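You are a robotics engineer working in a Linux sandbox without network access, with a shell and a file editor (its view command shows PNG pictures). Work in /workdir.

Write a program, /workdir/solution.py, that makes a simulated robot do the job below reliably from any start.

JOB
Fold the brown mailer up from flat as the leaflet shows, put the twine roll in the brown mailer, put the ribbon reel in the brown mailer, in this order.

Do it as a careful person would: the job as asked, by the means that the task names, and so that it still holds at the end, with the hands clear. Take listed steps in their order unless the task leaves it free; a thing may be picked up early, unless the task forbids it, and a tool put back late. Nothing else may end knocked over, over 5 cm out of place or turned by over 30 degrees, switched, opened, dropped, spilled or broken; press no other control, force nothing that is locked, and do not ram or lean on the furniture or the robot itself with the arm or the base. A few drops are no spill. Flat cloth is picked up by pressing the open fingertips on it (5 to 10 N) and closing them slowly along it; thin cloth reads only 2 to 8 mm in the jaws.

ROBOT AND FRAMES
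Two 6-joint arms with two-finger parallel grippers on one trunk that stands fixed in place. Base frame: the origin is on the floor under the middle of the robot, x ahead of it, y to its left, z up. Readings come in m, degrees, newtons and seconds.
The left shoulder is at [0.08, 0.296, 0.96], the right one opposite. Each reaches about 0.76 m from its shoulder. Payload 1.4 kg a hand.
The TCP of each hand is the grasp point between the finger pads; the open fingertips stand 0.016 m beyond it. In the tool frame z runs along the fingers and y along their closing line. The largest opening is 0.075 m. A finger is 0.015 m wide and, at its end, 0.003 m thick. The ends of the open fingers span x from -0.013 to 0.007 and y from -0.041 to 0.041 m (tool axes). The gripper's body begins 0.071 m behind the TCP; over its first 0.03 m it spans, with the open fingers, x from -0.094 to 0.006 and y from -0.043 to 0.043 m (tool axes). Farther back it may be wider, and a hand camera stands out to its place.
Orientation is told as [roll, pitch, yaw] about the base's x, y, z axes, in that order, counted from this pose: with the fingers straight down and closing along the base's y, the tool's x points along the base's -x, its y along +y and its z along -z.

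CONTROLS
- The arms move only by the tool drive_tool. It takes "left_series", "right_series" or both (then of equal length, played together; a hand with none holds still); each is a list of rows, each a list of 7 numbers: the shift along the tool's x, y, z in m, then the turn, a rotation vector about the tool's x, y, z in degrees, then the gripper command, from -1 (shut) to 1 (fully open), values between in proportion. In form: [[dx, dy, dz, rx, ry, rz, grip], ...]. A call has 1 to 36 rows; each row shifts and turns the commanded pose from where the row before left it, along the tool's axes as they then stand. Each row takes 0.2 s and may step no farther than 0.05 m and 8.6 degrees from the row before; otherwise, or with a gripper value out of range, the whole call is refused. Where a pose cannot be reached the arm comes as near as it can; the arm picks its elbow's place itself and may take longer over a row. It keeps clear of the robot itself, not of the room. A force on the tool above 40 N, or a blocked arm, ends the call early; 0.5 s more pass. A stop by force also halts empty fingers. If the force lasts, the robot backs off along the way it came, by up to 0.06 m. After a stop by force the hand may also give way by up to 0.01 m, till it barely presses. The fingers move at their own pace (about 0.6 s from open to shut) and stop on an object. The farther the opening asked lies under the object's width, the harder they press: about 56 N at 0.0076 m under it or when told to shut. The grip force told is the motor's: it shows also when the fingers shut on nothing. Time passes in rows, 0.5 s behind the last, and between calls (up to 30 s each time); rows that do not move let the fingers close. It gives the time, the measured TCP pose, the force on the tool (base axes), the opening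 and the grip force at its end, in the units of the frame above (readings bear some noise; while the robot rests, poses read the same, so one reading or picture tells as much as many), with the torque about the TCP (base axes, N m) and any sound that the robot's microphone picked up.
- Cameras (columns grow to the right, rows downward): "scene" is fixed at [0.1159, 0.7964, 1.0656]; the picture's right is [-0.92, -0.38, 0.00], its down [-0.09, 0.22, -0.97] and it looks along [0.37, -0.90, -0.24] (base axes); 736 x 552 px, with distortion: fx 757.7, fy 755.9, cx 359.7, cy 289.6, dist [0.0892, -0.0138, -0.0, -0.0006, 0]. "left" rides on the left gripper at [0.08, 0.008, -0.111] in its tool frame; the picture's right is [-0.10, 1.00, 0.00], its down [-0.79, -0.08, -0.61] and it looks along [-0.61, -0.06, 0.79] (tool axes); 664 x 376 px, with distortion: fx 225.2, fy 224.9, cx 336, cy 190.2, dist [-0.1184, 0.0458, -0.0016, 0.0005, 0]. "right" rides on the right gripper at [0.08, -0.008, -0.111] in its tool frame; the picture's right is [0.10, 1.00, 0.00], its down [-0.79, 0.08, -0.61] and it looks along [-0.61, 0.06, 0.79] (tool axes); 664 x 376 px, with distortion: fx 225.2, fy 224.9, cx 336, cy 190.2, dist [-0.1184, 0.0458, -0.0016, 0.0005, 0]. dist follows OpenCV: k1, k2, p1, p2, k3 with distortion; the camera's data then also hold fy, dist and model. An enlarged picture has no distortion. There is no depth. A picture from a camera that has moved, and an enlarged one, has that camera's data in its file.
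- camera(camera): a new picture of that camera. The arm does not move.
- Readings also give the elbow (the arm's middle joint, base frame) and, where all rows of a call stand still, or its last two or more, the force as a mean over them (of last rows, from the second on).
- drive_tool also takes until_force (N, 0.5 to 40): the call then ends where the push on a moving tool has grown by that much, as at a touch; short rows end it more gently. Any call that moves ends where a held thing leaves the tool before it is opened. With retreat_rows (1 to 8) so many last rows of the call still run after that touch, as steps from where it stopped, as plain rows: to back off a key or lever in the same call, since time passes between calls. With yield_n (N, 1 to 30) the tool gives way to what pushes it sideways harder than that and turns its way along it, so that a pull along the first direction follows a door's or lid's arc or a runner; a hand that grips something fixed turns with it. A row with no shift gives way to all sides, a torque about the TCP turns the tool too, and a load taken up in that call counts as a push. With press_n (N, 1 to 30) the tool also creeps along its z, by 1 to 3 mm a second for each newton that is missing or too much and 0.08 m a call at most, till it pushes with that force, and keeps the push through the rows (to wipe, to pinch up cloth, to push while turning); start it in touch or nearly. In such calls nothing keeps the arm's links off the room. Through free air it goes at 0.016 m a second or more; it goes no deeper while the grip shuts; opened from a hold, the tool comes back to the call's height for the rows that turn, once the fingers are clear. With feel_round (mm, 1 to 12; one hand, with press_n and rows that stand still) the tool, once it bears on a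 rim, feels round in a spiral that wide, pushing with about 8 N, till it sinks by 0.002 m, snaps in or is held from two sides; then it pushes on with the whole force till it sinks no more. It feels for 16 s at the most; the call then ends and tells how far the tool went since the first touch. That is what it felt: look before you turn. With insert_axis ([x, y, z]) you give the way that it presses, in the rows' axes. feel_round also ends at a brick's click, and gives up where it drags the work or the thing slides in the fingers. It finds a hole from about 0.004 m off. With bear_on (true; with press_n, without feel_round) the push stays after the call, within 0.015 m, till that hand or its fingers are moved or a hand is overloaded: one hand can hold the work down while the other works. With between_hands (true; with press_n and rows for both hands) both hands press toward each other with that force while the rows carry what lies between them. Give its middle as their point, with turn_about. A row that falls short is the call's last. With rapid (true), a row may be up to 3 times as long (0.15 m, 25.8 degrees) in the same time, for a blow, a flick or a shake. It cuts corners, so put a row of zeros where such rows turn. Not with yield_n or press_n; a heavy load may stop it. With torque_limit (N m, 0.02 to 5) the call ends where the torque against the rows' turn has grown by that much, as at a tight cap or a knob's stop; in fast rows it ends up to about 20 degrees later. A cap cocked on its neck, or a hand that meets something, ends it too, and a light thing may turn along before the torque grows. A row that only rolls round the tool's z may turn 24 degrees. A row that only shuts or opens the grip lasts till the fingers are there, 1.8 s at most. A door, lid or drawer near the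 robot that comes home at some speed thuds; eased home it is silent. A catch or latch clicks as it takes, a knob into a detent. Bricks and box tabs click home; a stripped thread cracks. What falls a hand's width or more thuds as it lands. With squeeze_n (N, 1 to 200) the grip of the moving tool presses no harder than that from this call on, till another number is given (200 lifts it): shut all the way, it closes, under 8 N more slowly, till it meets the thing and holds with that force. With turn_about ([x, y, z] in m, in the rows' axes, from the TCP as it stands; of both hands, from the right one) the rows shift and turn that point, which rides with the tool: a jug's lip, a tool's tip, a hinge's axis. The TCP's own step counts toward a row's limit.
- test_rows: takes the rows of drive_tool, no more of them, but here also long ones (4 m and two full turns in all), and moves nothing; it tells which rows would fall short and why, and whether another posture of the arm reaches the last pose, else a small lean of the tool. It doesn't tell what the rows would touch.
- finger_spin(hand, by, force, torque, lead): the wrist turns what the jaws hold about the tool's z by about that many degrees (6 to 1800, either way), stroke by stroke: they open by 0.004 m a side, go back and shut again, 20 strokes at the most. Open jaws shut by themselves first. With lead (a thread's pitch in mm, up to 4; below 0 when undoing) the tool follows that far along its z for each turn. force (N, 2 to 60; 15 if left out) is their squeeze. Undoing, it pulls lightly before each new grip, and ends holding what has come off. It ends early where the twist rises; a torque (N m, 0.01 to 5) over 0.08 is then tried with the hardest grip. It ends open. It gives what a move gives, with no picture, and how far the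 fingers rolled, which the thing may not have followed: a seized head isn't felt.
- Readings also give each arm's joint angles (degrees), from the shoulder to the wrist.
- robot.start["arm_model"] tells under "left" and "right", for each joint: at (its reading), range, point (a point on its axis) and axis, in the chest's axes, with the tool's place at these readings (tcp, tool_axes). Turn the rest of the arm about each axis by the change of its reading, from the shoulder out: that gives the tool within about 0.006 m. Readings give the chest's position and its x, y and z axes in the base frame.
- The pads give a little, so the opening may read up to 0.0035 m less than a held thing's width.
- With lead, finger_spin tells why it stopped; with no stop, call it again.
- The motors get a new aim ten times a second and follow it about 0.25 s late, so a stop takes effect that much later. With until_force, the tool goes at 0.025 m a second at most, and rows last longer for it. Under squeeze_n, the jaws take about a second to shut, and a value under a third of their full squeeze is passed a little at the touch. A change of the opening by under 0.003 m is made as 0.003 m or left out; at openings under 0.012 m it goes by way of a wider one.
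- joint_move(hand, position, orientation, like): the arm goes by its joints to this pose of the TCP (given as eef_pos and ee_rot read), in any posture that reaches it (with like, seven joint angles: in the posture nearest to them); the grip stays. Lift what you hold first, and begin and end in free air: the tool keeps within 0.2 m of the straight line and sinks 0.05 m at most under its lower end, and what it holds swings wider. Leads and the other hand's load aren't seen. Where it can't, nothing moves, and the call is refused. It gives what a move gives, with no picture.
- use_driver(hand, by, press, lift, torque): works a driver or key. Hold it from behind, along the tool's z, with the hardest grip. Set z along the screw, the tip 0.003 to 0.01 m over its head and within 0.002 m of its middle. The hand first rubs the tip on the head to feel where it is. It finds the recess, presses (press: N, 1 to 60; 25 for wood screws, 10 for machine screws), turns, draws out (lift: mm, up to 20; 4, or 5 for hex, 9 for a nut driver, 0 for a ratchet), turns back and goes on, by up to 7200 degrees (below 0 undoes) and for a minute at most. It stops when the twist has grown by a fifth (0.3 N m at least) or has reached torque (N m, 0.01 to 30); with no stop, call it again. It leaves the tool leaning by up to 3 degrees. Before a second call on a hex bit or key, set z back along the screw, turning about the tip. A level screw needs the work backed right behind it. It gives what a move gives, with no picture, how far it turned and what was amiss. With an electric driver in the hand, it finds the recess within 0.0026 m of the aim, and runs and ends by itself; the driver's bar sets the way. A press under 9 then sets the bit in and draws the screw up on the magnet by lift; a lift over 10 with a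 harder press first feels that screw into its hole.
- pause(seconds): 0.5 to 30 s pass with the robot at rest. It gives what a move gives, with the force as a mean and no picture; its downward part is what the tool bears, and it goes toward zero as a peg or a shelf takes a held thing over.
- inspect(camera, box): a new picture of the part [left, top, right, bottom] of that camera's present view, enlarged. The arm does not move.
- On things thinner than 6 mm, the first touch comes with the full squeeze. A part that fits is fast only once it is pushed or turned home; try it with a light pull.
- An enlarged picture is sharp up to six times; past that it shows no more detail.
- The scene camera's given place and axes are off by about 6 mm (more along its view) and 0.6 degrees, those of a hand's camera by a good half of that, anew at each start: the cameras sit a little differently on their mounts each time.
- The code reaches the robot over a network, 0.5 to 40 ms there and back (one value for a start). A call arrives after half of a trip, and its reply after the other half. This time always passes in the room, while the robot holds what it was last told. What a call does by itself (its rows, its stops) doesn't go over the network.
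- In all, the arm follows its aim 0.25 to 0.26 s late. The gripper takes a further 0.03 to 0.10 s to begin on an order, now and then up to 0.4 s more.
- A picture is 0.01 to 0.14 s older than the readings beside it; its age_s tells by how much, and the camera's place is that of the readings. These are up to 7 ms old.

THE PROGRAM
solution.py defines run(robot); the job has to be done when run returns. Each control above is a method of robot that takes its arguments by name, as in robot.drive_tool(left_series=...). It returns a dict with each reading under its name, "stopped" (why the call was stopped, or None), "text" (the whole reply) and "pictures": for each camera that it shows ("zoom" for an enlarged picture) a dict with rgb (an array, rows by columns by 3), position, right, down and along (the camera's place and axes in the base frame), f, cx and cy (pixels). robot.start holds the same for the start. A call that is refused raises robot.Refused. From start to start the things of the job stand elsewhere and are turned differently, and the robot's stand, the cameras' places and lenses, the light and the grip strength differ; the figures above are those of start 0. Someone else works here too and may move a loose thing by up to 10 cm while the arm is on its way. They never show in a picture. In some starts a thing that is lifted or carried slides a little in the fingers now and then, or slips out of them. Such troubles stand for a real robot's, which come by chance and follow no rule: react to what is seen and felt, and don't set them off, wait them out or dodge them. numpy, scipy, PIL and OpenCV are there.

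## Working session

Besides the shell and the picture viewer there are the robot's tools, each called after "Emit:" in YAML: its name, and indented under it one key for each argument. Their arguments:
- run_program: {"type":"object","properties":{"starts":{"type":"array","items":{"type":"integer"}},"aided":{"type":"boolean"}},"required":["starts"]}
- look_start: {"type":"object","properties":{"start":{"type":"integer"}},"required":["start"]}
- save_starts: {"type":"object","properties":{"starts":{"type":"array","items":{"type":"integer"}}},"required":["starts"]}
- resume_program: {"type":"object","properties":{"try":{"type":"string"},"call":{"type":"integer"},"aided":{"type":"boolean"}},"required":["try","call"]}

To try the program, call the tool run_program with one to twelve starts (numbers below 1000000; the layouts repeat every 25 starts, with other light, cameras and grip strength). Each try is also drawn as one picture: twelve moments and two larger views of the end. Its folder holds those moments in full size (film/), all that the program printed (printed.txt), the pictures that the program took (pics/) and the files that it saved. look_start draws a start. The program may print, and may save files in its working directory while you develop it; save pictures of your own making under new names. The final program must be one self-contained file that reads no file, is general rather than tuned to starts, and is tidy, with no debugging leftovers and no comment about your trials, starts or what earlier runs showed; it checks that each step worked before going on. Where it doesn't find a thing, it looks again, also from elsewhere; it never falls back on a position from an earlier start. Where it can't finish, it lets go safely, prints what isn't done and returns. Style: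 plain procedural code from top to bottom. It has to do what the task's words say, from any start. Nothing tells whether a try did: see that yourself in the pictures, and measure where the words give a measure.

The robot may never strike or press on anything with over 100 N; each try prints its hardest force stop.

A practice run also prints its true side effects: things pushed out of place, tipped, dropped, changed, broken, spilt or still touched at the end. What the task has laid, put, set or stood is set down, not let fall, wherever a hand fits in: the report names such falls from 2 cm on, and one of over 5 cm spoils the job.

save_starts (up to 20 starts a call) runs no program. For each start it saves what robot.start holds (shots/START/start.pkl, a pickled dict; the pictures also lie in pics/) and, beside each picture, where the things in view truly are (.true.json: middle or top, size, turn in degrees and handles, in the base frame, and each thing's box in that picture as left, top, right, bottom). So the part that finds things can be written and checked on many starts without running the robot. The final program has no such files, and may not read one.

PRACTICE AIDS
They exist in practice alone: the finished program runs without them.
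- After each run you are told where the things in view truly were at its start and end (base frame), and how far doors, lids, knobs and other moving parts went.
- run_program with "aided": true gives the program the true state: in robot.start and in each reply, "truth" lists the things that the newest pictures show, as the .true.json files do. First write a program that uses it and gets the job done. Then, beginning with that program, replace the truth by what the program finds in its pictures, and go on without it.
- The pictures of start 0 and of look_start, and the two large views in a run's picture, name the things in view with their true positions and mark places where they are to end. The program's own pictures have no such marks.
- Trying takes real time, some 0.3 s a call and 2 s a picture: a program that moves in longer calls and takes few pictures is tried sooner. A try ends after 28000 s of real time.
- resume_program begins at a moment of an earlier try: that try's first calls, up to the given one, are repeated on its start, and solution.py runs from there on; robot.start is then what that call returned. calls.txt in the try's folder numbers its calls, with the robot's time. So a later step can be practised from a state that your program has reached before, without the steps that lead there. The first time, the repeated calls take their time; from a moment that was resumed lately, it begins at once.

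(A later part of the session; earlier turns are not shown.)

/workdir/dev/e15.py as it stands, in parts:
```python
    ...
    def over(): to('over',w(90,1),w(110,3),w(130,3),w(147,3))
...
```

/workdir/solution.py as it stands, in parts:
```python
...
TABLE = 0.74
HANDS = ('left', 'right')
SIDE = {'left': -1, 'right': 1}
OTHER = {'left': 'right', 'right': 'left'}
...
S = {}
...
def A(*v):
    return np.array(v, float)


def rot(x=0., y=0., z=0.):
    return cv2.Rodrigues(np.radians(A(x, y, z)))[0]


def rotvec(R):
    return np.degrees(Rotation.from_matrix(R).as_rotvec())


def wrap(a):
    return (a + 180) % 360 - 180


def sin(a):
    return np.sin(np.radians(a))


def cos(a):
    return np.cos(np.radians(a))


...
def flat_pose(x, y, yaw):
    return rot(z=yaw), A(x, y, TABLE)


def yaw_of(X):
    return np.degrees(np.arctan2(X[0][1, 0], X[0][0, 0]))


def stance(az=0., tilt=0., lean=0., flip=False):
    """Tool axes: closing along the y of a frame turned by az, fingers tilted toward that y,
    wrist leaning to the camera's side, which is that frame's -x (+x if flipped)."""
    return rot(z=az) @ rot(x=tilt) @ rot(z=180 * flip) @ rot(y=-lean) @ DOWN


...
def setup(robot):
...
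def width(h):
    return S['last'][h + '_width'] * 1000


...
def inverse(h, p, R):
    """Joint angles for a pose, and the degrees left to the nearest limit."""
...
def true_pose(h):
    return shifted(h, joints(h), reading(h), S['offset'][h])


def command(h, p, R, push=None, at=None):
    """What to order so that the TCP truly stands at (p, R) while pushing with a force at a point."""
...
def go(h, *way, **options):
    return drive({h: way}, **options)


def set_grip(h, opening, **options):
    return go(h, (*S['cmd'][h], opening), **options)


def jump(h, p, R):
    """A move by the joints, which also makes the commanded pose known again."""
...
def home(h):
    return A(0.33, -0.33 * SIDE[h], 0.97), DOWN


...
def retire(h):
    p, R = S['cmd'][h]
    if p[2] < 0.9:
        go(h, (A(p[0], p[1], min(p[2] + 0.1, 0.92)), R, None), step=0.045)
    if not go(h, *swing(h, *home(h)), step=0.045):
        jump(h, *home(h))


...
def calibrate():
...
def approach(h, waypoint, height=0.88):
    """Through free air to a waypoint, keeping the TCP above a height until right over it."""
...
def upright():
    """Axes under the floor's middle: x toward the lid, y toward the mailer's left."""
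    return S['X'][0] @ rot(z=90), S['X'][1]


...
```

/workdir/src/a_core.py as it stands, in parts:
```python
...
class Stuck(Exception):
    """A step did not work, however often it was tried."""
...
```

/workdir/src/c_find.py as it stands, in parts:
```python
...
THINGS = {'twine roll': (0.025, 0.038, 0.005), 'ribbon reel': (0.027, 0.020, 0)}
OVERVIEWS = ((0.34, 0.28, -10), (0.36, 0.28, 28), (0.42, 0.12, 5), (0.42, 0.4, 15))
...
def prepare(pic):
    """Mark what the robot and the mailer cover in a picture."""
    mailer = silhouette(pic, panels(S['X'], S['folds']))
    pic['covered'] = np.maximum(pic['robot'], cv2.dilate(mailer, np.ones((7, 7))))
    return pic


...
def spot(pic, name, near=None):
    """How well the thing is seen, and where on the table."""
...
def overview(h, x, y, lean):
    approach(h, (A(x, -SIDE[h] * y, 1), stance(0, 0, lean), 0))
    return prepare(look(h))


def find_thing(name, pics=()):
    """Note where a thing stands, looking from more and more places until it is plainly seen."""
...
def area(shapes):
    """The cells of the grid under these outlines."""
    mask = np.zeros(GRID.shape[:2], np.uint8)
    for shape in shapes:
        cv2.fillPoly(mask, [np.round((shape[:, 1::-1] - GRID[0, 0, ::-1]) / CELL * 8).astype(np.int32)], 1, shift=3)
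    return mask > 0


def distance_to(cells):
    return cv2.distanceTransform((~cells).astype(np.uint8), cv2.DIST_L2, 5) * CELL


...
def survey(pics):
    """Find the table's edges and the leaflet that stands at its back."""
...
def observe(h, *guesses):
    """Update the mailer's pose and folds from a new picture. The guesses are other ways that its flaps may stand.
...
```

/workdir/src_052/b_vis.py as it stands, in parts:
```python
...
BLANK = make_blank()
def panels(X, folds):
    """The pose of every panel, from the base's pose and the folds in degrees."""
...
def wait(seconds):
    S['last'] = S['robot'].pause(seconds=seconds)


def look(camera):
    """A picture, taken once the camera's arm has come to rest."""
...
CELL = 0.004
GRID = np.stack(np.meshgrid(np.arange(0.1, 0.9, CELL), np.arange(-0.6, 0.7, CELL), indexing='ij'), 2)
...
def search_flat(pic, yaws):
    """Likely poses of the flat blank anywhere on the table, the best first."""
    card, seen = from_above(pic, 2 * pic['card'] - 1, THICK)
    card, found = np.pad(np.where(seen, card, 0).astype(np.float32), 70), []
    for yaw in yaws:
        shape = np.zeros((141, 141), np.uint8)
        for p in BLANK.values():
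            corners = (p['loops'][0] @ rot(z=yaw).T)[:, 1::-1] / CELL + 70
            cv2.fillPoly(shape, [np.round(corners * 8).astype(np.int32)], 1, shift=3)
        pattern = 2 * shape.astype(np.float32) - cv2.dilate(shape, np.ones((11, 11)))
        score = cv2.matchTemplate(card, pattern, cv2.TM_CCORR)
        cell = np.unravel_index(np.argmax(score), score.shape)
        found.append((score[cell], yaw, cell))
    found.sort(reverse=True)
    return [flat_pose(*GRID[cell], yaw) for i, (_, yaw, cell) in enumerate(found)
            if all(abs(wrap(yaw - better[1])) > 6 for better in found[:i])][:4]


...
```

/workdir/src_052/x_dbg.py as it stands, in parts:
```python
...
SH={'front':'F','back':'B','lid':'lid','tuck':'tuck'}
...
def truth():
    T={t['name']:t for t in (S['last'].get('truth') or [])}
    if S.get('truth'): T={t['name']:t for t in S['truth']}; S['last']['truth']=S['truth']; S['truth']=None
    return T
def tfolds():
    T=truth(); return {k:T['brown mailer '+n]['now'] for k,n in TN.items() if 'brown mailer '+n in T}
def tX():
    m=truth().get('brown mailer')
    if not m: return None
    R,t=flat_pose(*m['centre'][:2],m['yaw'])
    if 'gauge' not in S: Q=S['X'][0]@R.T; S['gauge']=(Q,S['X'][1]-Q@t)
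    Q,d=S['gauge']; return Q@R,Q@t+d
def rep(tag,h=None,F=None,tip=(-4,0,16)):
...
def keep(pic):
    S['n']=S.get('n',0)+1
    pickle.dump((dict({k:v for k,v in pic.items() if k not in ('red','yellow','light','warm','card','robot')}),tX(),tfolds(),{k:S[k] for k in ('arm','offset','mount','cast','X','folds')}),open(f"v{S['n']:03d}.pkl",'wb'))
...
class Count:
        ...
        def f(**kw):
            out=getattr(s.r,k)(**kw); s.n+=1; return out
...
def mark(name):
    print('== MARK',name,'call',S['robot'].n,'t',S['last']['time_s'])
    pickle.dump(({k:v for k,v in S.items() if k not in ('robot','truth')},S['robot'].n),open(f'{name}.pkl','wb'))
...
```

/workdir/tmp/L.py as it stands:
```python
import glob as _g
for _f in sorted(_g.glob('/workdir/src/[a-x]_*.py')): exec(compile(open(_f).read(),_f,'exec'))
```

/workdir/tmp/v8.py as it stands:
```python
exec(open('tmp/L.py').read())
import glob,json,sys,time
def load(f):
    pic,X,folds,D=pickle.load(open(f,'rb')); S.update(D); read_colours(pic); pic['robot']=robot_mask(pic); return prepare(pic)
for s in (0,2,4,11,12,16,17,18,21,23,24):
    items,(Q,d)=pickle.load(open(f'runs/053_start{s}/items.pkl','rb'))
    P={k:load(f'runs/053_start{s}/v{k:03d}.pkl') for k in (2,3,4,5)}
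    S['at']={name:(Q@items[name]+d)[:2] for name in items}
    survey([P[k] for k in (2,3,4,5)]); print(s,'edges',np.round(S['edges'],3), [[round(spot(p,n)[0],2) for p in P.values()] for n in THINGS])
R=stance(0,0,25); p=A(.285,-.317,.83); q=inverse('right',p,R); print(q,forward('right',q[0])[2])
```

View /workdir/runs/052_start9/film.png

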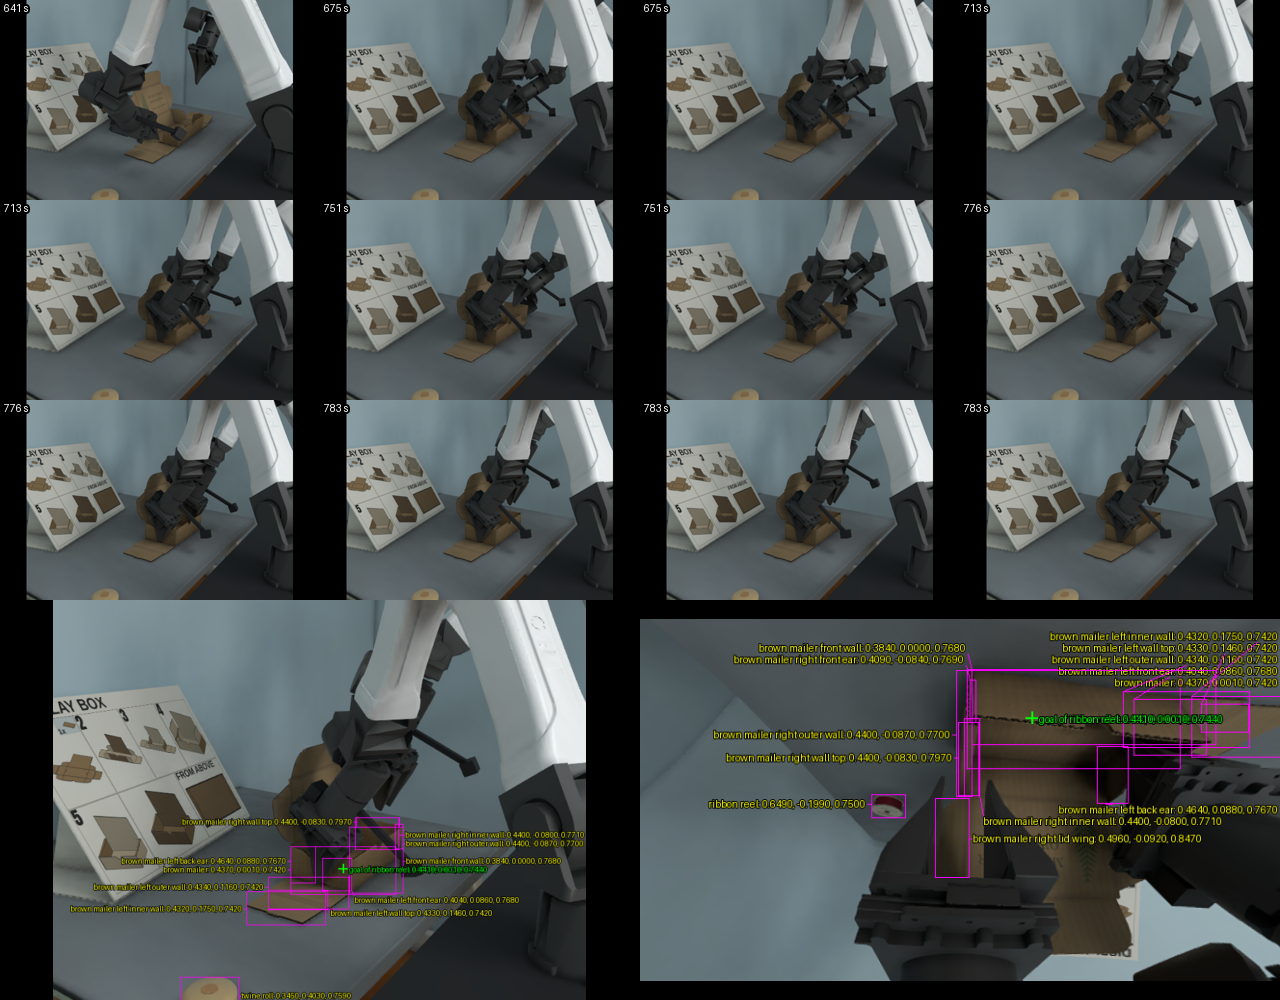

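```bash
cd /workdir && cat > src/d_fold.py <<'EOF'


# ---------------------------------------------------------------- hands on the mailer

FLAPS = {'front': (0, -51.5, 0, 52.5), 'back': (0, 51.5, 180, 53), 'tuck': (0, 204.5, 180, 45.2),
         'right inner': (148.2, 0, 90, 51), 'left inner': (-148.2, 0, -90, 51),
         'right outer': (88.2, 0, 90, 53), 'left outer': (-88.2, 0, -90, 53), 'floor': (0, 0, 90, 0)}
TIP = (-4, 0, 16)


def frame(flap, X=None):
    """Axes on the table under a flap's crease: x along the crease, y away from the flap.
    The floor's stand under its middle, with x toward the lid."""
    R, t = X or S['X']
    u, v, turn, _ = FLAPS[flap]
    return R @ rot(z=turn), t + R @ A(u, v, 0) / 1000


def tool_pose(F, place, R, tip=TIP):
    R = F[0] @ R
    return F[1] + (F[0] @ A(*place) - R @ A(*tip)) / 1000, R


def aim(h, F, place, R, tip=TIP, opening=None, push=None):
    """The waypoint that brings a point of the hand to a place in the frame F (both in mm)."""
    p, R = tool_pose(F, place, R, tip)
    if inverse(h, p, R)[1] < 0: print('  !! reach', h, np.round(inverse(h, p, R)[0]), np.round(p, 2))  # DEV
    force = None if push is None else F[0] @ A(*push)
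    return (*command(h, p, R, force, p + R @ A(*tip) / 1000), opening)


def tip_place(h, F, tip=TIP):
    p, R = true_pose(h)
    return F[0].T @ ((p - F[1]) * 1000 + R @ A(*tip))


def toe(lean):
    """The lowest point along the fingertip's width."""
    return np.interp(lean, (-6, 6), (-10, 1))


def margin(h, F, poses):
    return min(inverse(h, *tool_pose(F, place, R))[1] for place, R in poses)


def natural(h, F, places, tilt):
    """The tool's axes with this tilt in which these places are easiest to reach."""
    options = [(stance(0, tilt, lean, flip), lean) for lean in (0, 10, 20) for flip in (False, True)]
    return max(options, key=lambda o: min(margin(h, F, [(place, o[0]) for place in places]), 10) - o[1] / 10)[0]


def hover(h, flap, place, R, *guesses, height=0.86):
    """Look at the mailer from above a flap, and follow it if it has moved."""
    for _ in range(3):
        approach(h, aim(h, frame(flap), place, R, opening=75), height)
        if observe(h, *guesses) < 0.012:
            break


def hold(h, F, place, R, press=20):
    """Pin the mailer's floor with the closed fingertips. It stays pinned until unhold."""
    x, y = place
    off = aim(h, F, A(x, y, 3) - R[:, 2] * 75 / -R[2, 2], R, opening=0)
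    approach(h, off)
    go(h, aim(h, F, (x, y, 12), R), step=0.02, still=1)
    go(h, aim(h, F, (x, y, 3), R, push=(0, 0, -3)), step=0.004)
    S['pin'] = h, aim(h, F, (x, y, 3), R, push=(0, 0, -press))
    S['off'] = aim(h, F, (x, y, 3), R), aim(h, F, (x, y, 10), R), off
    go(*S['pin'], step=0.012, still=1)
    rep('hold', h, F)  # DEV


def unhold():
    h, S['pin'] = S['pin'][0], None
    go(h, *S['off'][:2], step=0.012, still=1)
    go(h, S['off'][2], step=0.02)
    rep('unhold')  # DEV
    retire(h)


# ---------------------------------------------------------------- starting a crease, moving the mailer

def crack(h, flap, along, lean, flip, press=20):
    """One finger pins the card behind a crease while the other squeezes the flap's edge up."""
    F, inside = frame(flap), 75 - FLAPS[flap][3] - 6

    def point(z, tilt, opening, **more):
        return aim(h, F, (along, inside + 1.5, z), stance(0, tilt, lean, flip),
                   (toe(lean), (1 - 2 * flip) * (opening / 2 + 1.5), 16), **more)

    go(h, point(45, 3.5, 75)[:2] + (75,), point(12, 3.5, 75), still=1)
    go(h, point(3, 3.5, 75, push=(0, 0, -3)), step=0.004)
    go(h, point(3, 3.5, 75, push=(0, 0, -press)), step=0.012, still=1)
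    rep('  press', h, F, (toe(lean), (1 - 2 * flip) * 39, 16))  # DEV
    set_grip(h, 0, squeeze_n=15, still=1)
    w = width(h)
    if w > 40:
        go(h, *[point(3, -t, w - 0.1 * t, push=(0, 0, -press)) for t in np.linspace(-3.5, 29, 8)[1:]], step=0.05)
        rep(f'  top {w:.1f} {width(h):.1f}', h, F, (toe(lean), (1 - 2 * flip) * w / 2, 16))  # DEV
        go(h, point(3, -29, w - 3, push=(0, 0, -6))[:2] + (75,), still=1)
    go(h, point(40, -10, 75)[:2] + (75,), point(80, 0, 75))
    rep(f'cracked {w:.1f}')  # DEV


def set_ajar(h, flap, grasp, wanted):
    """Crack a flap's crease until the flap stays up by this angle."""
    along, lean, flip = grasp
    for attempt in range(6):
        hover(h, flap, (along, -20, 85), stance(0, 0, lean, flip))
        angle = S['folds'].get(flap, 0)
        if angle > wanted - 2 * max(attempt - 2, 0):
            return
        if attempt < 5:
            crack(h, flap, along, lean, flip)
            S['folds'][flap] = max(angle, 0) + 9
    raise Stuck(f'the {flap} flap does not come up')


def pinch(h, along, lean, flip):
    """Close the fingers on the front wall as it stands, which brings it upright. Gives the tips' height on it."""
    F, length, angle = frame('front'), FLAPS['front'][3], S['folds']['front']
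    depth = min(26, length * sin(angle) - 1.5)
    z, edge = 1.5 + length * sin(angle) - depth, -length * cos(angle)
    face = edge + depth * cos(angle) / sin(angle)
    R, tip, gap = stance(0, 0, lean, flip), (toe(lean), 0, 16), min(abs(face - edge) + 30, 75)

    def point(y, z, opening, **more):
        return aim(h, F, (along, y, z), R, tip, opening, **more)

    middle, height = (edge + face) / 2, length + 1.5 - depth
    go(h, point(middle, 80, gap), point(middle, z + 10, gap), still=1)
    go(h, point(middle, z, gap, push=(0, 0, -2 * (z < 5))), step=0.005, still=1)
    rep('  around', h, F, tip)  # DEV
    for opening in np.arange(gap - 10, 11.9, -5):
        a = max(min(angle, 180 - angle), np.degrees(np.arctan2(depth + 3, opening)))
        y = middle if a <= angle or angle > 90 else opening / 2 - length * cos(a)
        step = point(y, 1.5 + length * sin(a) - depth, opening, push=(0, 0, -2 * (angle < 60)))
        go(h, step, step=0.008, squeeze_n=30)
    go(h, *[step[:2] + (0,)] * 2, point(0, height, 0, push=(0, 0, -1.5)), step=0.008, still=1)
    set_grip(h, 0, squeeze_n=200, still=1)
    rep(f'pinched {width(h):.1f}', h, F, tip)  # DEV
    return height


def drag(h, grasp, way):
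    """Pinch the front wall and draw the mailer through these poses."""
    along, lean, flip = grasp
    R, tip, before = stance(0, 0, lean, flip), (toe(lean), 0, 16), S['folds']['front']
    height = pinch(h, *grasp)
    if 1 < width(h) < 5:
        go(h, *[aim(h, frame('front', X), (along, 0, height), R, tip, push=(0, 0, -1.5)) for X in way],
           step=0.012, turn=4, still=2)
        S['X'] = min(way, key=lambda X: np.linalg.norm(tip_place(h, frame('front', X), tip)[:2] - (along, 0))
                     + np.linalg.norm(rotvec((X[0] @ R).T @ true_pose(h)[1])))
        S['folds']['front'] = max(before, 45)
        rep(f'dragged {width(h):.1f}', h, frame('front'))  # DEV
    F, rest = frame('front'), S['folds']['front']
    y = -(height + 52) / 2 * cos(rest)
    go(h, aim(h, F, (along, y, max(12, height * sin(rest))), R, tip, 50), step=0.012, still=1)
    go(h, aim(h, F, (along, y, 85), R, tip))
    rep('let go')  # DEV
    hover(h, 'front', (along, -20, 85), R, {'front': before})


def route(X, goal):
    """Poses from one place to another, drawn back where the blank would brush the leaflet."""
    gap, turn, way = distance_to(S['leaflet']), wrap(yaw_of(goal) - yaw_of(X)), []
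    for share in np.linspace(0, 1, 9)[1:]:
        x, y, _ = X[1] + share * (goal[1] - X[1])
        for back in np.arange(0, 0.05, 0.004):
            pose = flat_pose(x - back, y, yaw_of(X) + share * turn)
            if gap[cell(np.vstack(footprint(pose, S['folds'])))].min() > 0.015:
                break
        way.append(pose)
    return way


def choose_grasp(hands, way):
    """The hand and its grasp on the front wall that take the mailer farthest along the way, and how far that is."""
    options = []
    for h in hands:
        for grasp in [(along, lean, flip) for along in (-55, -28, 28, 55) for lean in (0, 12, 25) for flip in (0, 1)]:
            along, lean, flip = grasp
            R, spare = stance(0, 0, lean, flip), []
            for X in [S['X']] + way:
                spare.append(margin(h, frame('front', X), [((along, -25, 110), R), ((along, -25, 0), R)]))
                if spare[-1] < 4:
                    spare.pop()
                    break
            if spare:
                options.append((4 * len(spare) + min(*spare, 15) - lean / 5 - abs(along) / 15, h, grasp, len(spare) - 1))
    if not options:
        raise Stuck('the front wall is out of reach')
    return max(options)[1:]


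def at_station(goal):
    return np.linalg.norm(S['X'][1] - goal[1]) < 0.03 and abs(wrap(yaw_of(S['X']) - yaw_of(goal))) < 6


def move_mailer(hands, goal):
    for _ in range(6):
        h, grasp, _ = choose_grasp(hands, route(S['X'], goal))
        print('grasp', h, grasp, _)  # DEV
        set_ajar(h, 'front', grasp, 15)
        way = route(S['X'], goal)
        again, grasp_now, steps = choose_grasp([h], way)
        if steps and (grasp_now == grasp or margin(h, frame('front'), [((grasp[0], -25, 0), stance(0, 0, *grasp[1:]))]) > 0):
            if grasp_now != grasp:
                hover(h, 'front', (grasp_now[0], -20, 85), stance(0, 0, *grasp_now[1:]))
            drag(h, grasp_now, way[:steps])
        if at_station(goal) and S['folds']['front'] > 30:
            return retire(h)
        if len(hands) > 1:
            retire(h)
    raise Stuck('the mailer could not be moved to where both hands reach it')


# ---------------------------------------------------------------- the front and back walls

def wall_point(h, F, along, R, angle, force=1., radius=40):
    """The waypoint of a fingertip that pushes a wall up from outside."""
    normal = A(0, sin(angle), cos(angle))
    place = A(along, -radius * cos(angle), 1.5 + radius * sin(angle)) - 3 * normal
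    return aim(h, F, place, R, push=normal * force * (0.033 * angle + 0.8) * 40 / radius)


def overfold(h, flap, along, R, start):
    """Bend a wall well past upright, hold it there and let it come back slowly."""
    F = frame(flap)
    go(h, *[wall_point(h, F, along, R, a) for a in (*np.arange(start, 135, 15), 140)],
       wall_point(h, F, along, R, 142, 1.5), step=0.008)
    rep('  over', h, F)  # DEV
    wait(25)
    go(h, *[wall_point(h, F, along, R, a, max(0, (a - 90) / 60)) for a in range(135, 60, -10)], step=0.008)
    go(h, aim(h, F, (along, -70, 60), R))
    rep('raised', h, F)  # DEV


def raise_front(h):
    for _ in range(3):
        along = -22 * np.sign(frame('front')[0][0, 0])
        hover(h, 'front', (along, -60, 85), natural(h, frame('front'), [(along, -60, 120)], 0))
        F, angle = frame('front'), S['folds']['front']
        hold(OTHER[h], F, (along, 65), natural(OTHER[h], F, [(along, 65, 3), (along, 110, 120)], -35))
        R = natural(h, F, [(along, -80, 50), (along, 30, 25)], 48)
        approach(h, aim(h, F, (along, -80, 50), R, opening=0), 0.85)
        go(h, aim(h, F, (along, -62, 8 + angle / 4), R), wall_point(h, F, along, R, angle - 10, 0), step=0.015)
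        overfold(h, 'front', along, R, angle)
        unhold()
        S['folds']['front'] = 80
        hover(h, 'front', (along, -90, 85), natural(h, F, [(along, -90, 120)], 0), {'front': angle})
        if S['folds']['front'] > 66:
            return retire(h)
    raise Stuck('the front wall does not stay up')


def raise_back(h):
    """Slide a fingertip under the tuck flap, swing the lid up with the back wall, and bend that past upright."""
    for _ in range(3):
        before = dict(S['folds'])
        if before.get('back', 0) < 25:
            R = natural(h, frame('tuck'), [(0, -20, 120), (0, 0, 0)], 0)
            grasp = 0, np.degrees(np.arcsin(abs(R[0, 2]))), int(R[1, 1] < 0)
            set_ajar(h, 'tuck', grasp, 16)
        F = frame('back')
        hold(OTHER[h], F, (0, 54), natural(OTHER[h], F, [(0, 54, 3), (0, 100, 120)], -32))
        R = natural(h, F, [(0, -225, 40), (0, 25, 140), (0, 35, 30)], 55)
        approach(h, aim(h, F, (0, -225, 40), R, opening=0))
        z = np.clip(0.4 * FLAPS['tuck'][3] * sin(S['folds']['tuck']), 2.5, 8)
        go(h, aim(h, F, (0, -215, z + 8), R), still=1)
        go(h, aim(h, F, (0, -212, z), R), step=0.004)
        go(h, aim(h, F, (0, -188, z + 1), R), aim(h, F, (0, -172, 22), R), step=0.01)
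        rep('  under', h, F)  # DEV
        for angle, radius in ((23, 158), (45, 142), (65, 140), (85, 140), (100, 135), (96, 95), (96, 50)):
            go(h, wall_point(h, F, 0, R, angle, 1, radius), step=0.015)
            rep(f'  swing {angle} {radius}', h, F)  # DEV
        overfold(h, 'back', 0, R, 100)
        go(h, aim(h, F, (0, -200, 90), R))
        retire(h)
        unhold()
        S['folds'].update(back=76, lid=-8)
        hover(OTHER[h], 'front', (0, -60, 100), natural(OTHER[h], frame('front'), [(0, -60, 120)], 0),
              {'back': 50}, {'back': before.get('back', 0), 'lid': 0})
        if S['folds']['back'] > 60:
            return
        retire(OTHER[h])
    raise Stuck('the back wall does not stay up')


# ---------------------------------------------------------------- the ears and the side walls

def look_at_side(h, *guesses):
    hover(h, h + ' outer', (-15 * SIDE[h], -75, 95), stance(0, 0, 25, h == 'left'), *guesses)


def clamp(h, press=20):
    """Pinch the ears or the finished wall of one end and bear down, which also keeps both long walls upright."""
    look_at_side(h)
    F, R, tip = frame(h + ' outer'), stance(0, 0, 36, h == 'left'), (1, 0, 16)
    finished = S['folds'].get(h + ' outer', 0) > 60

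    def point(y, z, opening, force=0.):
        return aim(h, F, (8 * SIDE[h], y, z), R, tip, opening, (0, 0, -force))

    y = 4 if finished else -2
    go(h, point(y, 80, 44))
    go(h, point(y, 22, 44), step=0.015, still=1)
    go(h, point(4, 22, 16 if finished else 10), step=0.003)
    go(h, point(4, 22, 0), squeeze_n=7, still=3)
    rep(f'  on ears w{width(h):.1f}', h, F, tip)  # DEV
    for z, force in ((14, 2), (5, 4), (3, 10)):
        go(h, point(4, z, 0, force), step=0.008)
    S['pin'] = h, point(4, 3, 0, press)
    S['off'] = point(4, 5, 0), point(3, 10, 34), point(2, 80, 34)
    go(*S['pin'], step=0.012, still=1)
    go(*S['pin'], squeeze_n=30 if finished else 200, still=1)
    S['folds'].update(front=88, back=88)
    rep(f'clamp w{width(h):.1f}', h, F, tip)  # DEV


def fold_ear(h, ear, goal):
    """Push the front or back ear round to an angle with a fingertip from the side."""
    F, s, end = frame('floor'), SIDE[h], 1 if ear == 'back' else -1
    R, begin = stance(0, 55 * s, 35) if end > 0 else stance(0, 48 * s, 12), max(S['folds'].get(f'{h} {ear} ear', 0) - 20, 0)

    def point(a, force=0.):
        push = force * (0.3 + a / 110) * A(-end * cos(a), s * sin(a), 0)
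        return aim(h, F, (end * (54 - 36 * sin(a)), -s * (85 + 36 * cos(a)), 24), R, push=push)

    start = A(end * (54 - 36 * sin(begin) + 36 * cos(begin)), -s * (85 + 36 * cos(begin) + 30 * sin(begin)), 24)
    approach(h, aim(h, F, start + A(0, -s * 50, 40), R, opening=0), 0.81)
    go(h, aim(h, F, start, R), step=0.015)
    go(h, *[point(a, 1) for a in (0, 30, 60, 90, 108) if a > begin - 20], step=0.008)
    rep('  ear 108', h, F)  # DEV
    order = goal - 8
    for _ in range(3):
        go(h, point(order, 1), step=0.006, still=1)
        x, y, _ = tip_place(h, F)
        short = goal - np.degrees(np.arctan2(54 - end * x, -s * y - 85))
        rep(f'  ear {order:.0f} short {short:.0f}', h, F)  # DEV
        if short < 2:
            break
        order += min(short, 10)
    wait(10)
    go(h, *[point(a) for a in (105, 80, 55)], step=0.008)
    go(h, aim(h, F, (end * 30, -s * 165, 55), R))
    S['folds'][f'{h} {ear} ear'] = 85
    rep(f'{h} {ear} ear', h, F)  # DEV


def side_point(h, y, z, tilt, opening, *push):
    """The waypoint that brings the tip of the outer finger to a place beside a side wall."""
    flip = h == 'left'
    return aim(h, frame(h + ' outer'), (-8 * SIDE[h], y, z), stance(0, tilt, 28, flip),
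               (1, (2 * flip - 1) * opening / 2, 16), opening, (0, *push) if push else None)


def outer_tip(h):
    """Where the tip of the outer finger is, across the side wall's crease and above the table."""
    return tip_place(h, frame(h + ' outer'), (1, -SIDE[h] * width(h) / 2, 16))[1:]


def side_way(h, *points):
    for args in points:
        go(h, side_point(h, *args), step=0.006, turn=4)
        rep(f'  {args[:2]} w{width(h):.0f} {outer_tip(h).round()}')  # DEV


def roll_top(h, cover=6):
    """Slide the jaws over the inner wall as far as the wall's narrow top, and bend the crease behind that."""
    F, flip, lean = frame(h + ' outer'), h == 'left', 26
    approach(h, side_point(h, -130, 50, 52, 36), 0.82)
    go(h, side_point(h, -125, 12, 52, 36), still=1)
    go(h, side_point(h, -120, 2.5, 52, 36), step=0.004)
    side_way(h, (-101, 2.5, 52, 36), (-96, 24, 52, 36, 0, 0.7), (-76, 32, 50, 30, 0.6, 0.6))

    def point(outer, tilt, opening, extra=0., force=0.):
        crease = A(0, -53.1 * cos(outer), 1.5 + 53.1 * sin(outer))
        place = crease + (6.9 - cover + extra) * A(0, -sin(tilt), cos(tilt)) - 1.5 * A(0, cos(tilt), sin(tilt))
        tip = toe(lean), -SIDE[h] * max(opening, 3) / 2, 16
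        return aim(h, F, place, stance(0, tilt, lean, flip), tip, opening, force * A(0, sin(outer), cos(outer)))

    def radial():
        p = tip_place(h, F, (toe(lean), -SIDE[h] * (width(h) / 2 - 1.5), 16))
        return np.hypot(p[1], p[2] - 1.5)

    extra = 0
    for opening in (24, 14, 14):
        go(h, point(32, 50, opening, extra, 1), step=0.006, still=1)
        rep(f'  deep w{width(h):.1f} r{radial():.1f} x{extra:.1f}')  # DEV
        extra += np.clip(0.8 * (60 - cover - radial()), -4, 4)
    go(h, point(32, 50, 0, extra, 1), squeeze_n=30, still=2)
    rep(f'  clamped w{width(h):.1f} r{radial():.1f}', h, F, (1, 0, 16))  # DEV
    for outer, tilt in ((27, 35), (22, 20), (17, 5), (12, -8), (10, -18)):
        go(h, point(outer, tilt, 0, extra, -1), step=0.006, turn=4)
    rep(f'  rolled w{width(h):.1f}', h, F, (1, 0, 16))  # DEV
    wait(3)
    go(h, point(12, 5, 0, extra, -0.3), turn=6)
    go(h, aim(h, F, (0, -55, 25), stance(0, 10, lean, flip), (1, 0, 16), 30), step=0.008, still=1)
    go(h, aim(h, F, (0, -68, 80), stance(0, 10, lean, flip), (1, 0, 16), 30), step=0.02)
    S['folds'].update({h + ' outer': 9, h + ' top': 50, h + ' inner': 15})
    rep('top', h, F)  # DEV


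def close_side(h):
    """Lift the outer wall with one finger, turn the inner wall in with the other, and squeeze its tab home."""
    F, R, clicks = frame(h + ' outer'), stance(0, 0, 28, h == 'left'), S['clicks']
    go(h, side_point(h, -85, 60, 50, 75), side_point(h, -80, 12, 50, 75), still=1)
    go(h, side_point(h, -75, 3, 50, 75), step=0.004)
    side_way(h, (-52, 3, 50, 75, 1, 0), (-46, 15, 50, 75, 1.2, 1.5), (-36, 28, 53, 75, 1.8, 1.5),
             (-22, 37, 58, 75, 2.3, 1))
    extra = np.zeros(2)
    for z, tilt, opening, inward, down in ((39, 58, 75, 2.2, 0), (38, 56, 52, 2, 0), (37, 38, 44, 1.4, 0.5),
                                           (36, 19, 35, 0.9, 1.3), (34, 0, 27, 0.6, 2), (24, 0, 26, 0.6, 4),
                                           (14, 0, 25, 0.6, 5), (14, 0, 18, 0.6, 4)):
        side_way(h, (-2, z, tilt, opening, inward + extra[0], extra[1] - down))
        extra += np.clip(0.12 * (A(-2, z) - outer_tip(h)), -0.6, 0.6)

    def point(z, opening, force=0.):
        return aim(h, F, (-8 * SIDE[h], 3.5, z), R, (1, 0, 16), opening, (0, 0, -force))

    for force, squeeze in ((4, 12), (10, 20), (18, 30)):
        go(h, point(14, 0, force), step=0.012, still=2, squeeze_n=squeeze)
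        rep(f'  down {force} w{width(h):.1f}', h, F)  # DEV
        home_now = S['clicks'] > clicks or 7 < width(h) < 10.5
        if home_now:
            break
    go(h, point(14, 0), step=0.012, still=1)
    go(h, point(16, 32), still=2)
    go(h, point(90, 32), step=0.015)
    rep(f'closed {home_now}')  # DEV
    return home_now


def side_state(h, outer, top, inner):
    return {h + ' outer': outer, h + ' top': top, h + ' inner': inner}


def fold_side(h):
    clamp(OTHER[h])
    look_at_side(h)
    fold_ear(h, 'back', 138)
    fold_ear(h, 'front', 132)
    look_at_side(h)
    roll_top(h)
    for _ in range(3):
        look_at_side(h)
        felt = close_side(h)
        S['folds'].update(side_state(h, 90, 81, 100))
        look_at_side(h, side_state(h, 53, 55, 45), side_state(h, 12, 50, 20))
        if felt and S['folds'][h + ' outer'] > 75:
            S['folds'].update(side_state(h, 90, 81, 100))
            retire(h)
            return unhold()
    raise Stuck(f'the tab of the {h} wall is not in its slot')
EOF
cat > src/e_job.py <<'EOF'


# ---------------------------------------------------------------- carrying the two things

CARRY = {'twine roll': dict(hand='left', height=24, lean=40, place=(8, 36), entry=14),
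         'ribbon reel': dict(hand='right', height=11, lean=31, place=(-6, -27), entry=8)}
PAD = (-4, 0, 10)


def on_table(place):
    return np.eye(3), A(*place[:2], TABLE)


def carry_point(name, F, place, lean, opening=None):
    """The waypoint at which the middle of the thing's foot is at this place."""
    return aim(CARRY[name]['hand'], F, A(*place) + A(0, 0, CARRY[name]['height']), stance(0, 0, lean), PAD, opening)


def above(lean):
    return A(-60 * sin(lean), 0, 60 + 60 * cos(lean))


def carry_margin(name, place, lean):
    R = stance(0, 0, lean)
    return margin(CARRY[name]['hand'], on_table(place), [((0, 0, 10), R), (above(lean) + A(0, 0, 20), R)])


def holding(name):
    return 35 < width(CARRY[name]['hand']) < 62


def sight(name, lean):
    """Look at a thing from just above it until the hand stands right for it."""
    h = CARRY[name]['hand']
    for _ in range(5):
        approach(h, carry_point(name, on_table(S['at'][name]), above(lean), lean, 75))
        score, place = spot(prepare(look(h)), name, S['at'][name])
        print('sight', name, round(score, 2), place * 1000, titem(name))  # DEV
        if score > 0.7:
            moved, S['at'][name] = np.linalg.norm(place - S['at'][name]), place
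            if moved < 0.02:
                return
        else:
            retire(h)
            find_thing(name)
    raise Stuck(f'the {name} is not found')


def pick(name, lean):
    h = CARRY[name]['hand']
    for _ in range(4):
        sight(name, lean)
        F = on_table(S['at'][name])
        if go(h, carry_point(name, F, (-8, 0, 45), lean), still=1) and go(h, carry_point(name, F, (0, 0, 0), lean),
                                                                       step=0.012, still=1):
            set_grip(h, 0, squeeze_n=15, still=4)
            rep(f'gripped {name} w{width(h):.1f} {titem(name)}', h, F, PAD)  # DEV
            if holding(name):
                return
        release(name, lean, 75)
    raise Stuck(f'the {name} could not be picked up')


def release(name, lean, opening):
    """Open the fingers and lift them off, noting the place between them as the thing's."""
    h = CARRY[name]['hand']
    S['at'][name] = tip_place(h, on_table((0, 0)), PAD)[:2] / 1000
    set_grip(h, opening, still=3)
    go(h, carry_point(name, on_table(S['at'][name]), (-8, 0, 55), lean), step=0.015)


def set_aside(name, place):
    h = CARRY[name]['hand']
    for _ in range(4):
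        lean = max((0, 15, 30), key=lambda a: min(carry_margin(name, S['at'][name], a), carry_margin(name, place, a), 12)
                   - abs(a - 15) / 10)
        pick(name, lean)
        F = on_table(place)
        if go(h, carry_point(name, on_table(S['at'][name]), (0, 0, 17), lean), carry_point(name, F, (0, 0, 17), lean),
              step=0.02):
            go(h, carry_point(name, F, (0, 0, -2), lean), step=0.006, still=1)
        release(name, lean, 75)
        sight(name, lean)
        if np.linalg.norm(S['at'][name] - place) < 0.015:
            return retire(h)
    raise Stuck(f'the {name} could not be set aside')


def make_room(now, *later):
    """Set aside whichever thing stands within the first outlines, if possible where the later ones miss it too."""
    near, back, right, left = S['edges']
    gaps = [distance_to(area(shapes)) for shapes in (now, *later)]
    x, y = GRID[..., 0], GRID[..., 1]
    for name, other in zip(THINGS, list(THINGS)[::-1]):
        if gaps[0][cell(S['at'][name])] > 0.04:
            continue
        free = (x > near + 0.05) & (x < back - 0.03) & (y > right + 0.05) & (y < left - 0.05)
        free &= (distance_to(S['leaflet']) > 0.06) & (np.linalg.norm(GRID - S['at'][other], axis=2) > 0.13)
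        cost = np.linalg.norm(GRID - S['at'][name], axis=2) + 100 * np.maximum(0.05 - gaps[0], 0)
        cost += sum(0.3 * (gap < 0.048) + 5 * np.maximum(0.056 - gap, 0) for gap in gaps)
        for place in GRID[free][np.argsort(cost[free])][:3000:5]:
            if max(carry_margin(name, place, lean) for lean in (15, 30)) > 8:
                break
        print('aside', name, S['at'][name], place, [round(float(g[cell(place)]), 3) for g in gaps])  # DEV
        if np.linalg.norm(place - S['at'][name]) > 0.02:
            set_aside(name, place)


def put_in(name):
    """Carry a thing low to the mailer's side, lift it over the wall and set it down on the floor."""
    h, lean, (x, y), entry = (CARRY[name][key] for key in ('hand', 'lean', 'place', 'entry'))
    for _ in range(4):
        look_at_side(h)
        pick(name, lean)
        F, beside = frame('floor'), -190 * SIDE[h]
        carried = go(h, carry_point(name, on_table(S['at'][name]), (0, 0, 17), lean),
                     carry_point(name, F, (x - entry, beside, 17), lean), step=0.025)
        carried = carried and go(h, carry_point(name, F, (x - entry, beside, 72), lean),
                                 carry_point(name, F, (x - entry, y, 72), lean), step=0.02, still=1)
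        rep(f'over box w{width(h):.1f} {titem(name)}', h, F, PAD)  # DEV
        if carried and holding(name):
            go(h, carry_point(name, F, (x - entry / 2, y, 30), lean), carry_point(name, F, (x, y, 10), lean), step=0.01)
            go(h, carry_point(name, F, (x, y, 1), lean), step=0.004, still=1)
            rep(f'set down w{width(h):.1f} {titem(name)}', h, F, PAD)  # DEV
            set_grip(h, 2000 * THINGS[name][0] + 8, still=3)
            go(h, carry_point(name, F, (x - entry, y, 45), lean), carry_point(name, F, (x - entry - 10, y, 85), lean),
               step=0.012)
            keep(look(h)); rep(f'put {titem(name)}')  # DEV
            return retire(h)
        release(name, lean, 75)
    raise Stuck(f'the {name} does not stay in the fingers')


# ---------------------------------------------------------------- the job

def patch(X, u, v0, v1):
    """A rectangle on the table in the axes of the mailer at X, in mm."""
    return A((-u, v0, 0), (u, v0, 0), (u, v1, 0), (-u, v1, 0)) / 1000 @ X[0].T + X[1]


def sweep(X, goal, folds):
    """What the mailer and the hand that draws it pass over."""
    return [shape for pose in [X] + route(X, goal) for shape in footprint(pose, folds) + [patch(pose, 100, -135, -50)]]


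def get_ready():
    """Calibrate, find the things, and choose where the mailer is to lie: first crosswise, then facing the robot."""
    for h in HANDS:
        jump(h, *home(h))
    if not any(calibrate() for _ in range(3)):
        raise Stuck('the flat mailer is not seen well enough')
    tX()  # DEV
    pics = []
    for h in HANDS:
        pics += [overview(h, *view) for view in OVERVIEWS[:2]]
        retire(h)
    for name in THINGS:
        if not find_thing(name, pics):
            raise Stuck(f'the {name} is not found')
    survey(pics)
    near, back, right, left = S['edges']
    x = min(np.clip(near + 0.15, 0.39, 0.46), max(back - 0.225, 0.38))
    if abs(yaw_of(S['X'])) < 90:
        S['crosswise'], S['front hand'] = flat_pose(x, min(0.02, left - 0.38), 0), 'right'
    else:
        S['crosswise'], S['front hand'] = flat_pose(x, max(-0.02, right + 0.28), 180), 'left'
    S['facing'] = flat_pose(x, np.clip((right + left) / 2, -0.02, 0.02), -90)
    print('edges', np.round(S['edges'], 3), S['X'][1], round(yaw_of(S['X'])), S['crosswise'][1], S['facing'][1])  # DEV


def fold_mailer():
    crosswise, facing, h = S['crosswise'], S['facing'], S['front hand']
    for_walls = [patch(crosswise, 120, -240, 430)] + footprint(crosswise, {})
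    for_walls += sweep(crosswise, facing, {'front': 80, 'back': 70})
    for_sides = [patch(facing, 330, -140, 110), patch(facing, 150, 0, 400), patch(facing, 700, -400, -55)]

    make_room(sweep(S['X'], crosswise, {}), for_walls, for_sides)
    mark('room')  # DEV
    move_mailer(HANDS, crosswise)
    make_room(for_walls, for_sides)
    mark('station')  # DEV
    raise_front(h)
    mark('front')  # DEV
    raise_back(OTHER[h])
    mark('back')  # DEV
    move_mailer([h], facing)
    make_room(for_sides)
    mark('turned')  # DEV

    for h in ('right', 'left'):
        set_ajar(h, h + ' inner', (-12 * SIDE[h], 25, h == 'left'), 13)
        if h == 'right':
            retire(h)
    mark('ajar')  # DEV
    hold('right', frame('floor'), (-5, -50), stance(90, -8, 32))
    look_at_side('left')
    fold_ear('left', 'back', 132)
    fold_ear('left', 'front', 126)
    unhold()
    mark('ears')  # DEV
    fold_side('right')
    mark('right')  # DEV
    fold_side('left')
    mark('left')  # DEV


def let_go():
    if S['pin']:
        unhold()
    for h in HANDS:
        retire(h)


def run(robot):
    setup(robot)
    S['robot'] = Count(robot)  # DEV
    to_do = ['fold the mailer'] + [f'put the {name} in the mailer' for name in THINGS]
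    try:
        get_ready()
        mark('ready')  # DEV
        fold_mailer()
        to_do.pop(0)
        for name in THINGS:
            put_in(name)
            to_do.pop(0)
            mark(name[:5])  # DEV
        print('The mailer is folded, with the twine roll and the ribbon reel in it.')
    except (Stuck, robot.Refused) as why:
        let_go()
        print(f'Stopped, because {why}. Not done: {", ".join(to_do)}.')
EOF
python3 - <<'EOF'
import re
p='/workdir/src/c_find.py'; s=open(p).read()
s=s.replace('''def distance_to(cells):''','''def cell(places):
    index = np.round((places[..., :2] - GRID[0, 0]) / CELL).astype(int)
    return tuple(np.clip(index, 0, A(*GRID.shape[:2]).astype(int) - 1).T)


def footprint(X, folds):
    return [BLANK[name]['loops'][0] @ R.T + t for name, (R, t) in panels(X, folds).items()]


def distance_to(cells):''')
open(p,'w').write(s)
p='/workdir/src/b_vis.py'; s=open(p).read()
s=s.replace('''        cell = np.unravel_index(np.argmax(score), score.shape)
        found.append((score[cell], yaw, cell))''','''        peak = np.unravel_index(np.argmax(score), score.shape)
        found.append((score[peak], yaw, peak))''').replace('''flat_pose(*GRID[cell], yaw) for i, (_, yaw, cell) in''','''flat_pose(*GRID[peak], yaw) for i, (_, yaw, peak) in''')
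open(p,'w').write(s)
p='/workdir/src/x_dbg.py'; s=open(p).read()
s+='''
def titem(name):
    t=truth().get(name)
    if not t or 'gauge' not in S: return ''
    Q,d=S['gauge']; return f"true{np.round((Q@A(*t['centre'])+d-[0,0,TABLE])*1000).astype(int).tolist()} tilt{t.get('tilt')}"
def told(pic,F):
    keep(pic); X=tX(); f=tfolds()
    e=f"d{np.round(F['X'][0].T@(F['X'][1]-X[1])*1000).astype(int).tolist()} y{wrap(yaw_of(F['X'])-yaw_of(X)):.1f}".replace(', ',',') if X else ''
    print(f"  SEE{S['n']}",pic['camera'],np.round(F['X'][1][:2]*1000).astype(int).tolist(),round(yaw_of(F['X'])),e,F['hits'],round(F['share'],2),' '.join(f"{SH[k]}{F['folds'][k]:.0f}"+(f"/{f[k]:.0f}" if k in f and abs(f[k]-F['folds'][k])>2.5 else '') for k in F['doubt']))
import builtins,sys
def print(*a,**k):
    if os.environ.get('OFFLINE') or os.getcwd()=='/workdir': return builtins.print(*a,**k)
    with open('log.txt','a') as f: builtins.print(*a,**k,file=f)
    if str(a[0]).startswith(('Stopped','The mailer')): builtins.print(*a,**k)
'''
open(p,'w').write(s)
EOF
cat > mk.sh <<'EOF'
#!/bin/bash
cat /workdir/src/[a-x]_*.py $1 > /workdir/solution.py
EOF
grep -n "cwd\|chdir" -r runs/053_start0/printed.txt; ls runs/053_start0; python3 -c "
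import json,glob
print(json.load(open(glob.glob('/workdir/shots/0/pics/*scene*.true.json')[0]))['things'][-3:])"; ls shots
```

```text
cal.pkl
calls.txt
film
film.png
items.pkl
pics
printed.txt
solution.py
v001.pkl
v002.pkl
v003.pkl
v004.pkl
v005.pkl
v006.pkl
v007.pkl
v008.pkl
[{'name': 'brown mailer left front ear', 'centre': [0.624, 0.195, 0.741], 'handles': [[0.64, 0.188, 0.741]], 'moves': 'turns', 'axis': [-0.19, -0.98, 0.0], 'pivot': [0.602, 0.201, 0.741], 'now': -0.0, 'shut_open': [90.0, 0.0], 'box': [111, 423, 165, 449]}, {'name': 'brown mailer left outer wall', 'centre': [0.617, 0.118, 0.741], 'moves': 'turns', 'axis': [-0.19, -0.98, 0.0], 'pivot': [0.591, 0.123, 0.741], 'now': -0.0, 'shut_open': [90.0, 0.0], 'box': [130, 391, 232, 432]}, {'name': 'brown mailer left back ear', 'centre': [0.595, 0.044, 0.741], 'handles': [[0.613, 0.045, 0.741]], 'moves': 'turns', 'axis': [-0.19, -0.98, 0.0], 'pivot': [0.573, 0.046, 0.741], 'now': 0.0, 'shut_open': [90.0, 0.0], 'box': [210, 384, 263, 400]}]
0
1
10
11
12
13
14
15
16
17
18
19
2
20
21
22
23
24
25
26
27
28
29
3
30
31
32
33
34
35
36
37
38
39
4
5
6
7
8
9
```

```bash
cd /workdir && python3 -c "
import json,glob
for t in json.load(open(glob.glob('/workdir/shots/0/pics/*scene*.true.json')[0]))['things']:
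    if 'mailer ' not in t['name'] or 'lid' in t['name'] and 'wing' not in t['name'] or 'tuck' in t['name'] or 'inside' in t['name']: print(t)"; python3 tmp/v8.py 2>&1 | head -12
```

```text
{'name': 'brown mailer', 'centre': [0.504, 0.139, 0.741], 'size': [0.176, 0.103, 0.003], 'yaw': 169.0, 'tilt': 0, 'foot_top_z': [0.74, 0.743], 'box': [165, 400, 357, 472]}
{'name': 'twine roll', 'centre': [0.394, 0.313, 0.759], 'size': [0.05, 0.05, 0.038], 'yaw': -74.0, 'tilt': 0, 'foot_top_z': [0.74, 0.778], 'box': [240, 480, 305, 550]}
{'name': 'brown mailer inside', 'top': [0.503, 0.135, 0.743], 'size': [0.132, 0.076], 'yaw': 169.0}
{'name': 'ribbon reel', 'centre': [0.471, -0.162, 0.75], 'size': [0.054, 0.054, 0.02], 'yaw': -115.0, 'tilt': 0, 'foot_top_z': [0.74, 0.76], 'box': [371, 336, 409, 361]}
{'name': 'brown mailer lid', 'centre': [0.475, -0.012, 0.741], 'moves': 'turns', 'axis': [-0.98, 0.19, 0.0], 'pivot': [0.485, 0.037, 0.741], 'now': -0.0, 'shut_open': [90.0, 0.0], 'box': [270, 366, 419, 414]}
0 edges [ 0.3   0.74 -0.3   0.48] [[np.float64(1.0), np.float64(1.0), np.float64(0.27), np.float64(0.2)], [np.float64(1.0), np.float64(1.0), np.float64(1.0), np.float64(1.0)]]
2 edges [ 0.27  0.69 -0.46  0.29] [[np.float64(1.0), np.float64(0.35), np.float64(0.35), np.float64(0.4)], [np.float64(0.25), np.float64(0.43), np.float64(1.0), np.float64(0.36)]]
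4 edges [ 0.34  0.67 -0.34  0.42] [[np.float64(0.4), np.float64(0.75), np.float64(0.6), np.float64(0.63)], [np.float64(0.95), np.float64(0.95), np.float64(1.0), np.float64(1.0)]]
11 edges [ 0.26  0.64 -0.4   0.36] [[np.float64(1.0), np.float64(0.27), np.float64(0.39), np.float64(0.36)], [np.float64(0.29), np.float64(0.49), np.float64(1.0), np.float64(0.28)]]
12 edges [ 0.3   0.74 -0.3   0.47] [[np.float64(0.53), np.float64(0.86), np.float64(0.38), np.float64(0.48)], [np.float64(0.99), np.float64(1.0), np.float64(1.0), np.float64(1.0)]]
16 edges [ 0.24  0.69 -0.32  0.44] [[np.float64(0.99), np.float64(0.89), np.float64(0.26), np.float64(0.4)], [np.float64(0.98), np.float64(0.99), np.float64(1.0), np.float64(1.0)]]
17 edges [ 0.25  0.71 -0.27  0.48] [[np.float64(1.0), np.float64(1.0), np.float64(0.36), np.float64(0.37)], [np.float64(0.97), np.float64(0.97), np.float64(1.0), np.float64(1.0)]]
18 edges [ 0.28  0.68 -0.26  0.5 ] [[np.float64(1.0), np.float64(1.0), np.float64(0.45), np.float64(0.48)], [np.float64(1.0), np.float64(1.0), np.float64(1.0), np.float64(1.0)]]
21 edges [ 0.27  0.72 -0.41  0.34] [[np.float64(1.0), np.float64(1.0), np.float64(0.89), np.float64(0.49)], [np.float64(0.41), np.float64(0.39), np.float64(1.0), np.float64(0.6)]]
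23 edges [ 0.26  0.63 -0.4   0.37] [[np.float64(1.0), np.float64(1.0), np.float64(0.38), np.float64(0.4)], [np.float64(0.27), np.float64(0.47), np.float64(0.66), np.float64(0.33)]]
24 edges [ 0.26  0.66 -0.31  0.44] [[np.float64(0.98), np.float64(0.33), np.float64(0.45), np.float64(0.43)], [np.float64(0.98), np.float64(0.77), np.float64(1.0), np.float64(1.0)]]
(array([ -5.04, -12.73, 153.27,  14.55,  87.89,  -4.55]), np.float64(1.8275149437255167)) [[ 0.06 -0.3   0.92]
```

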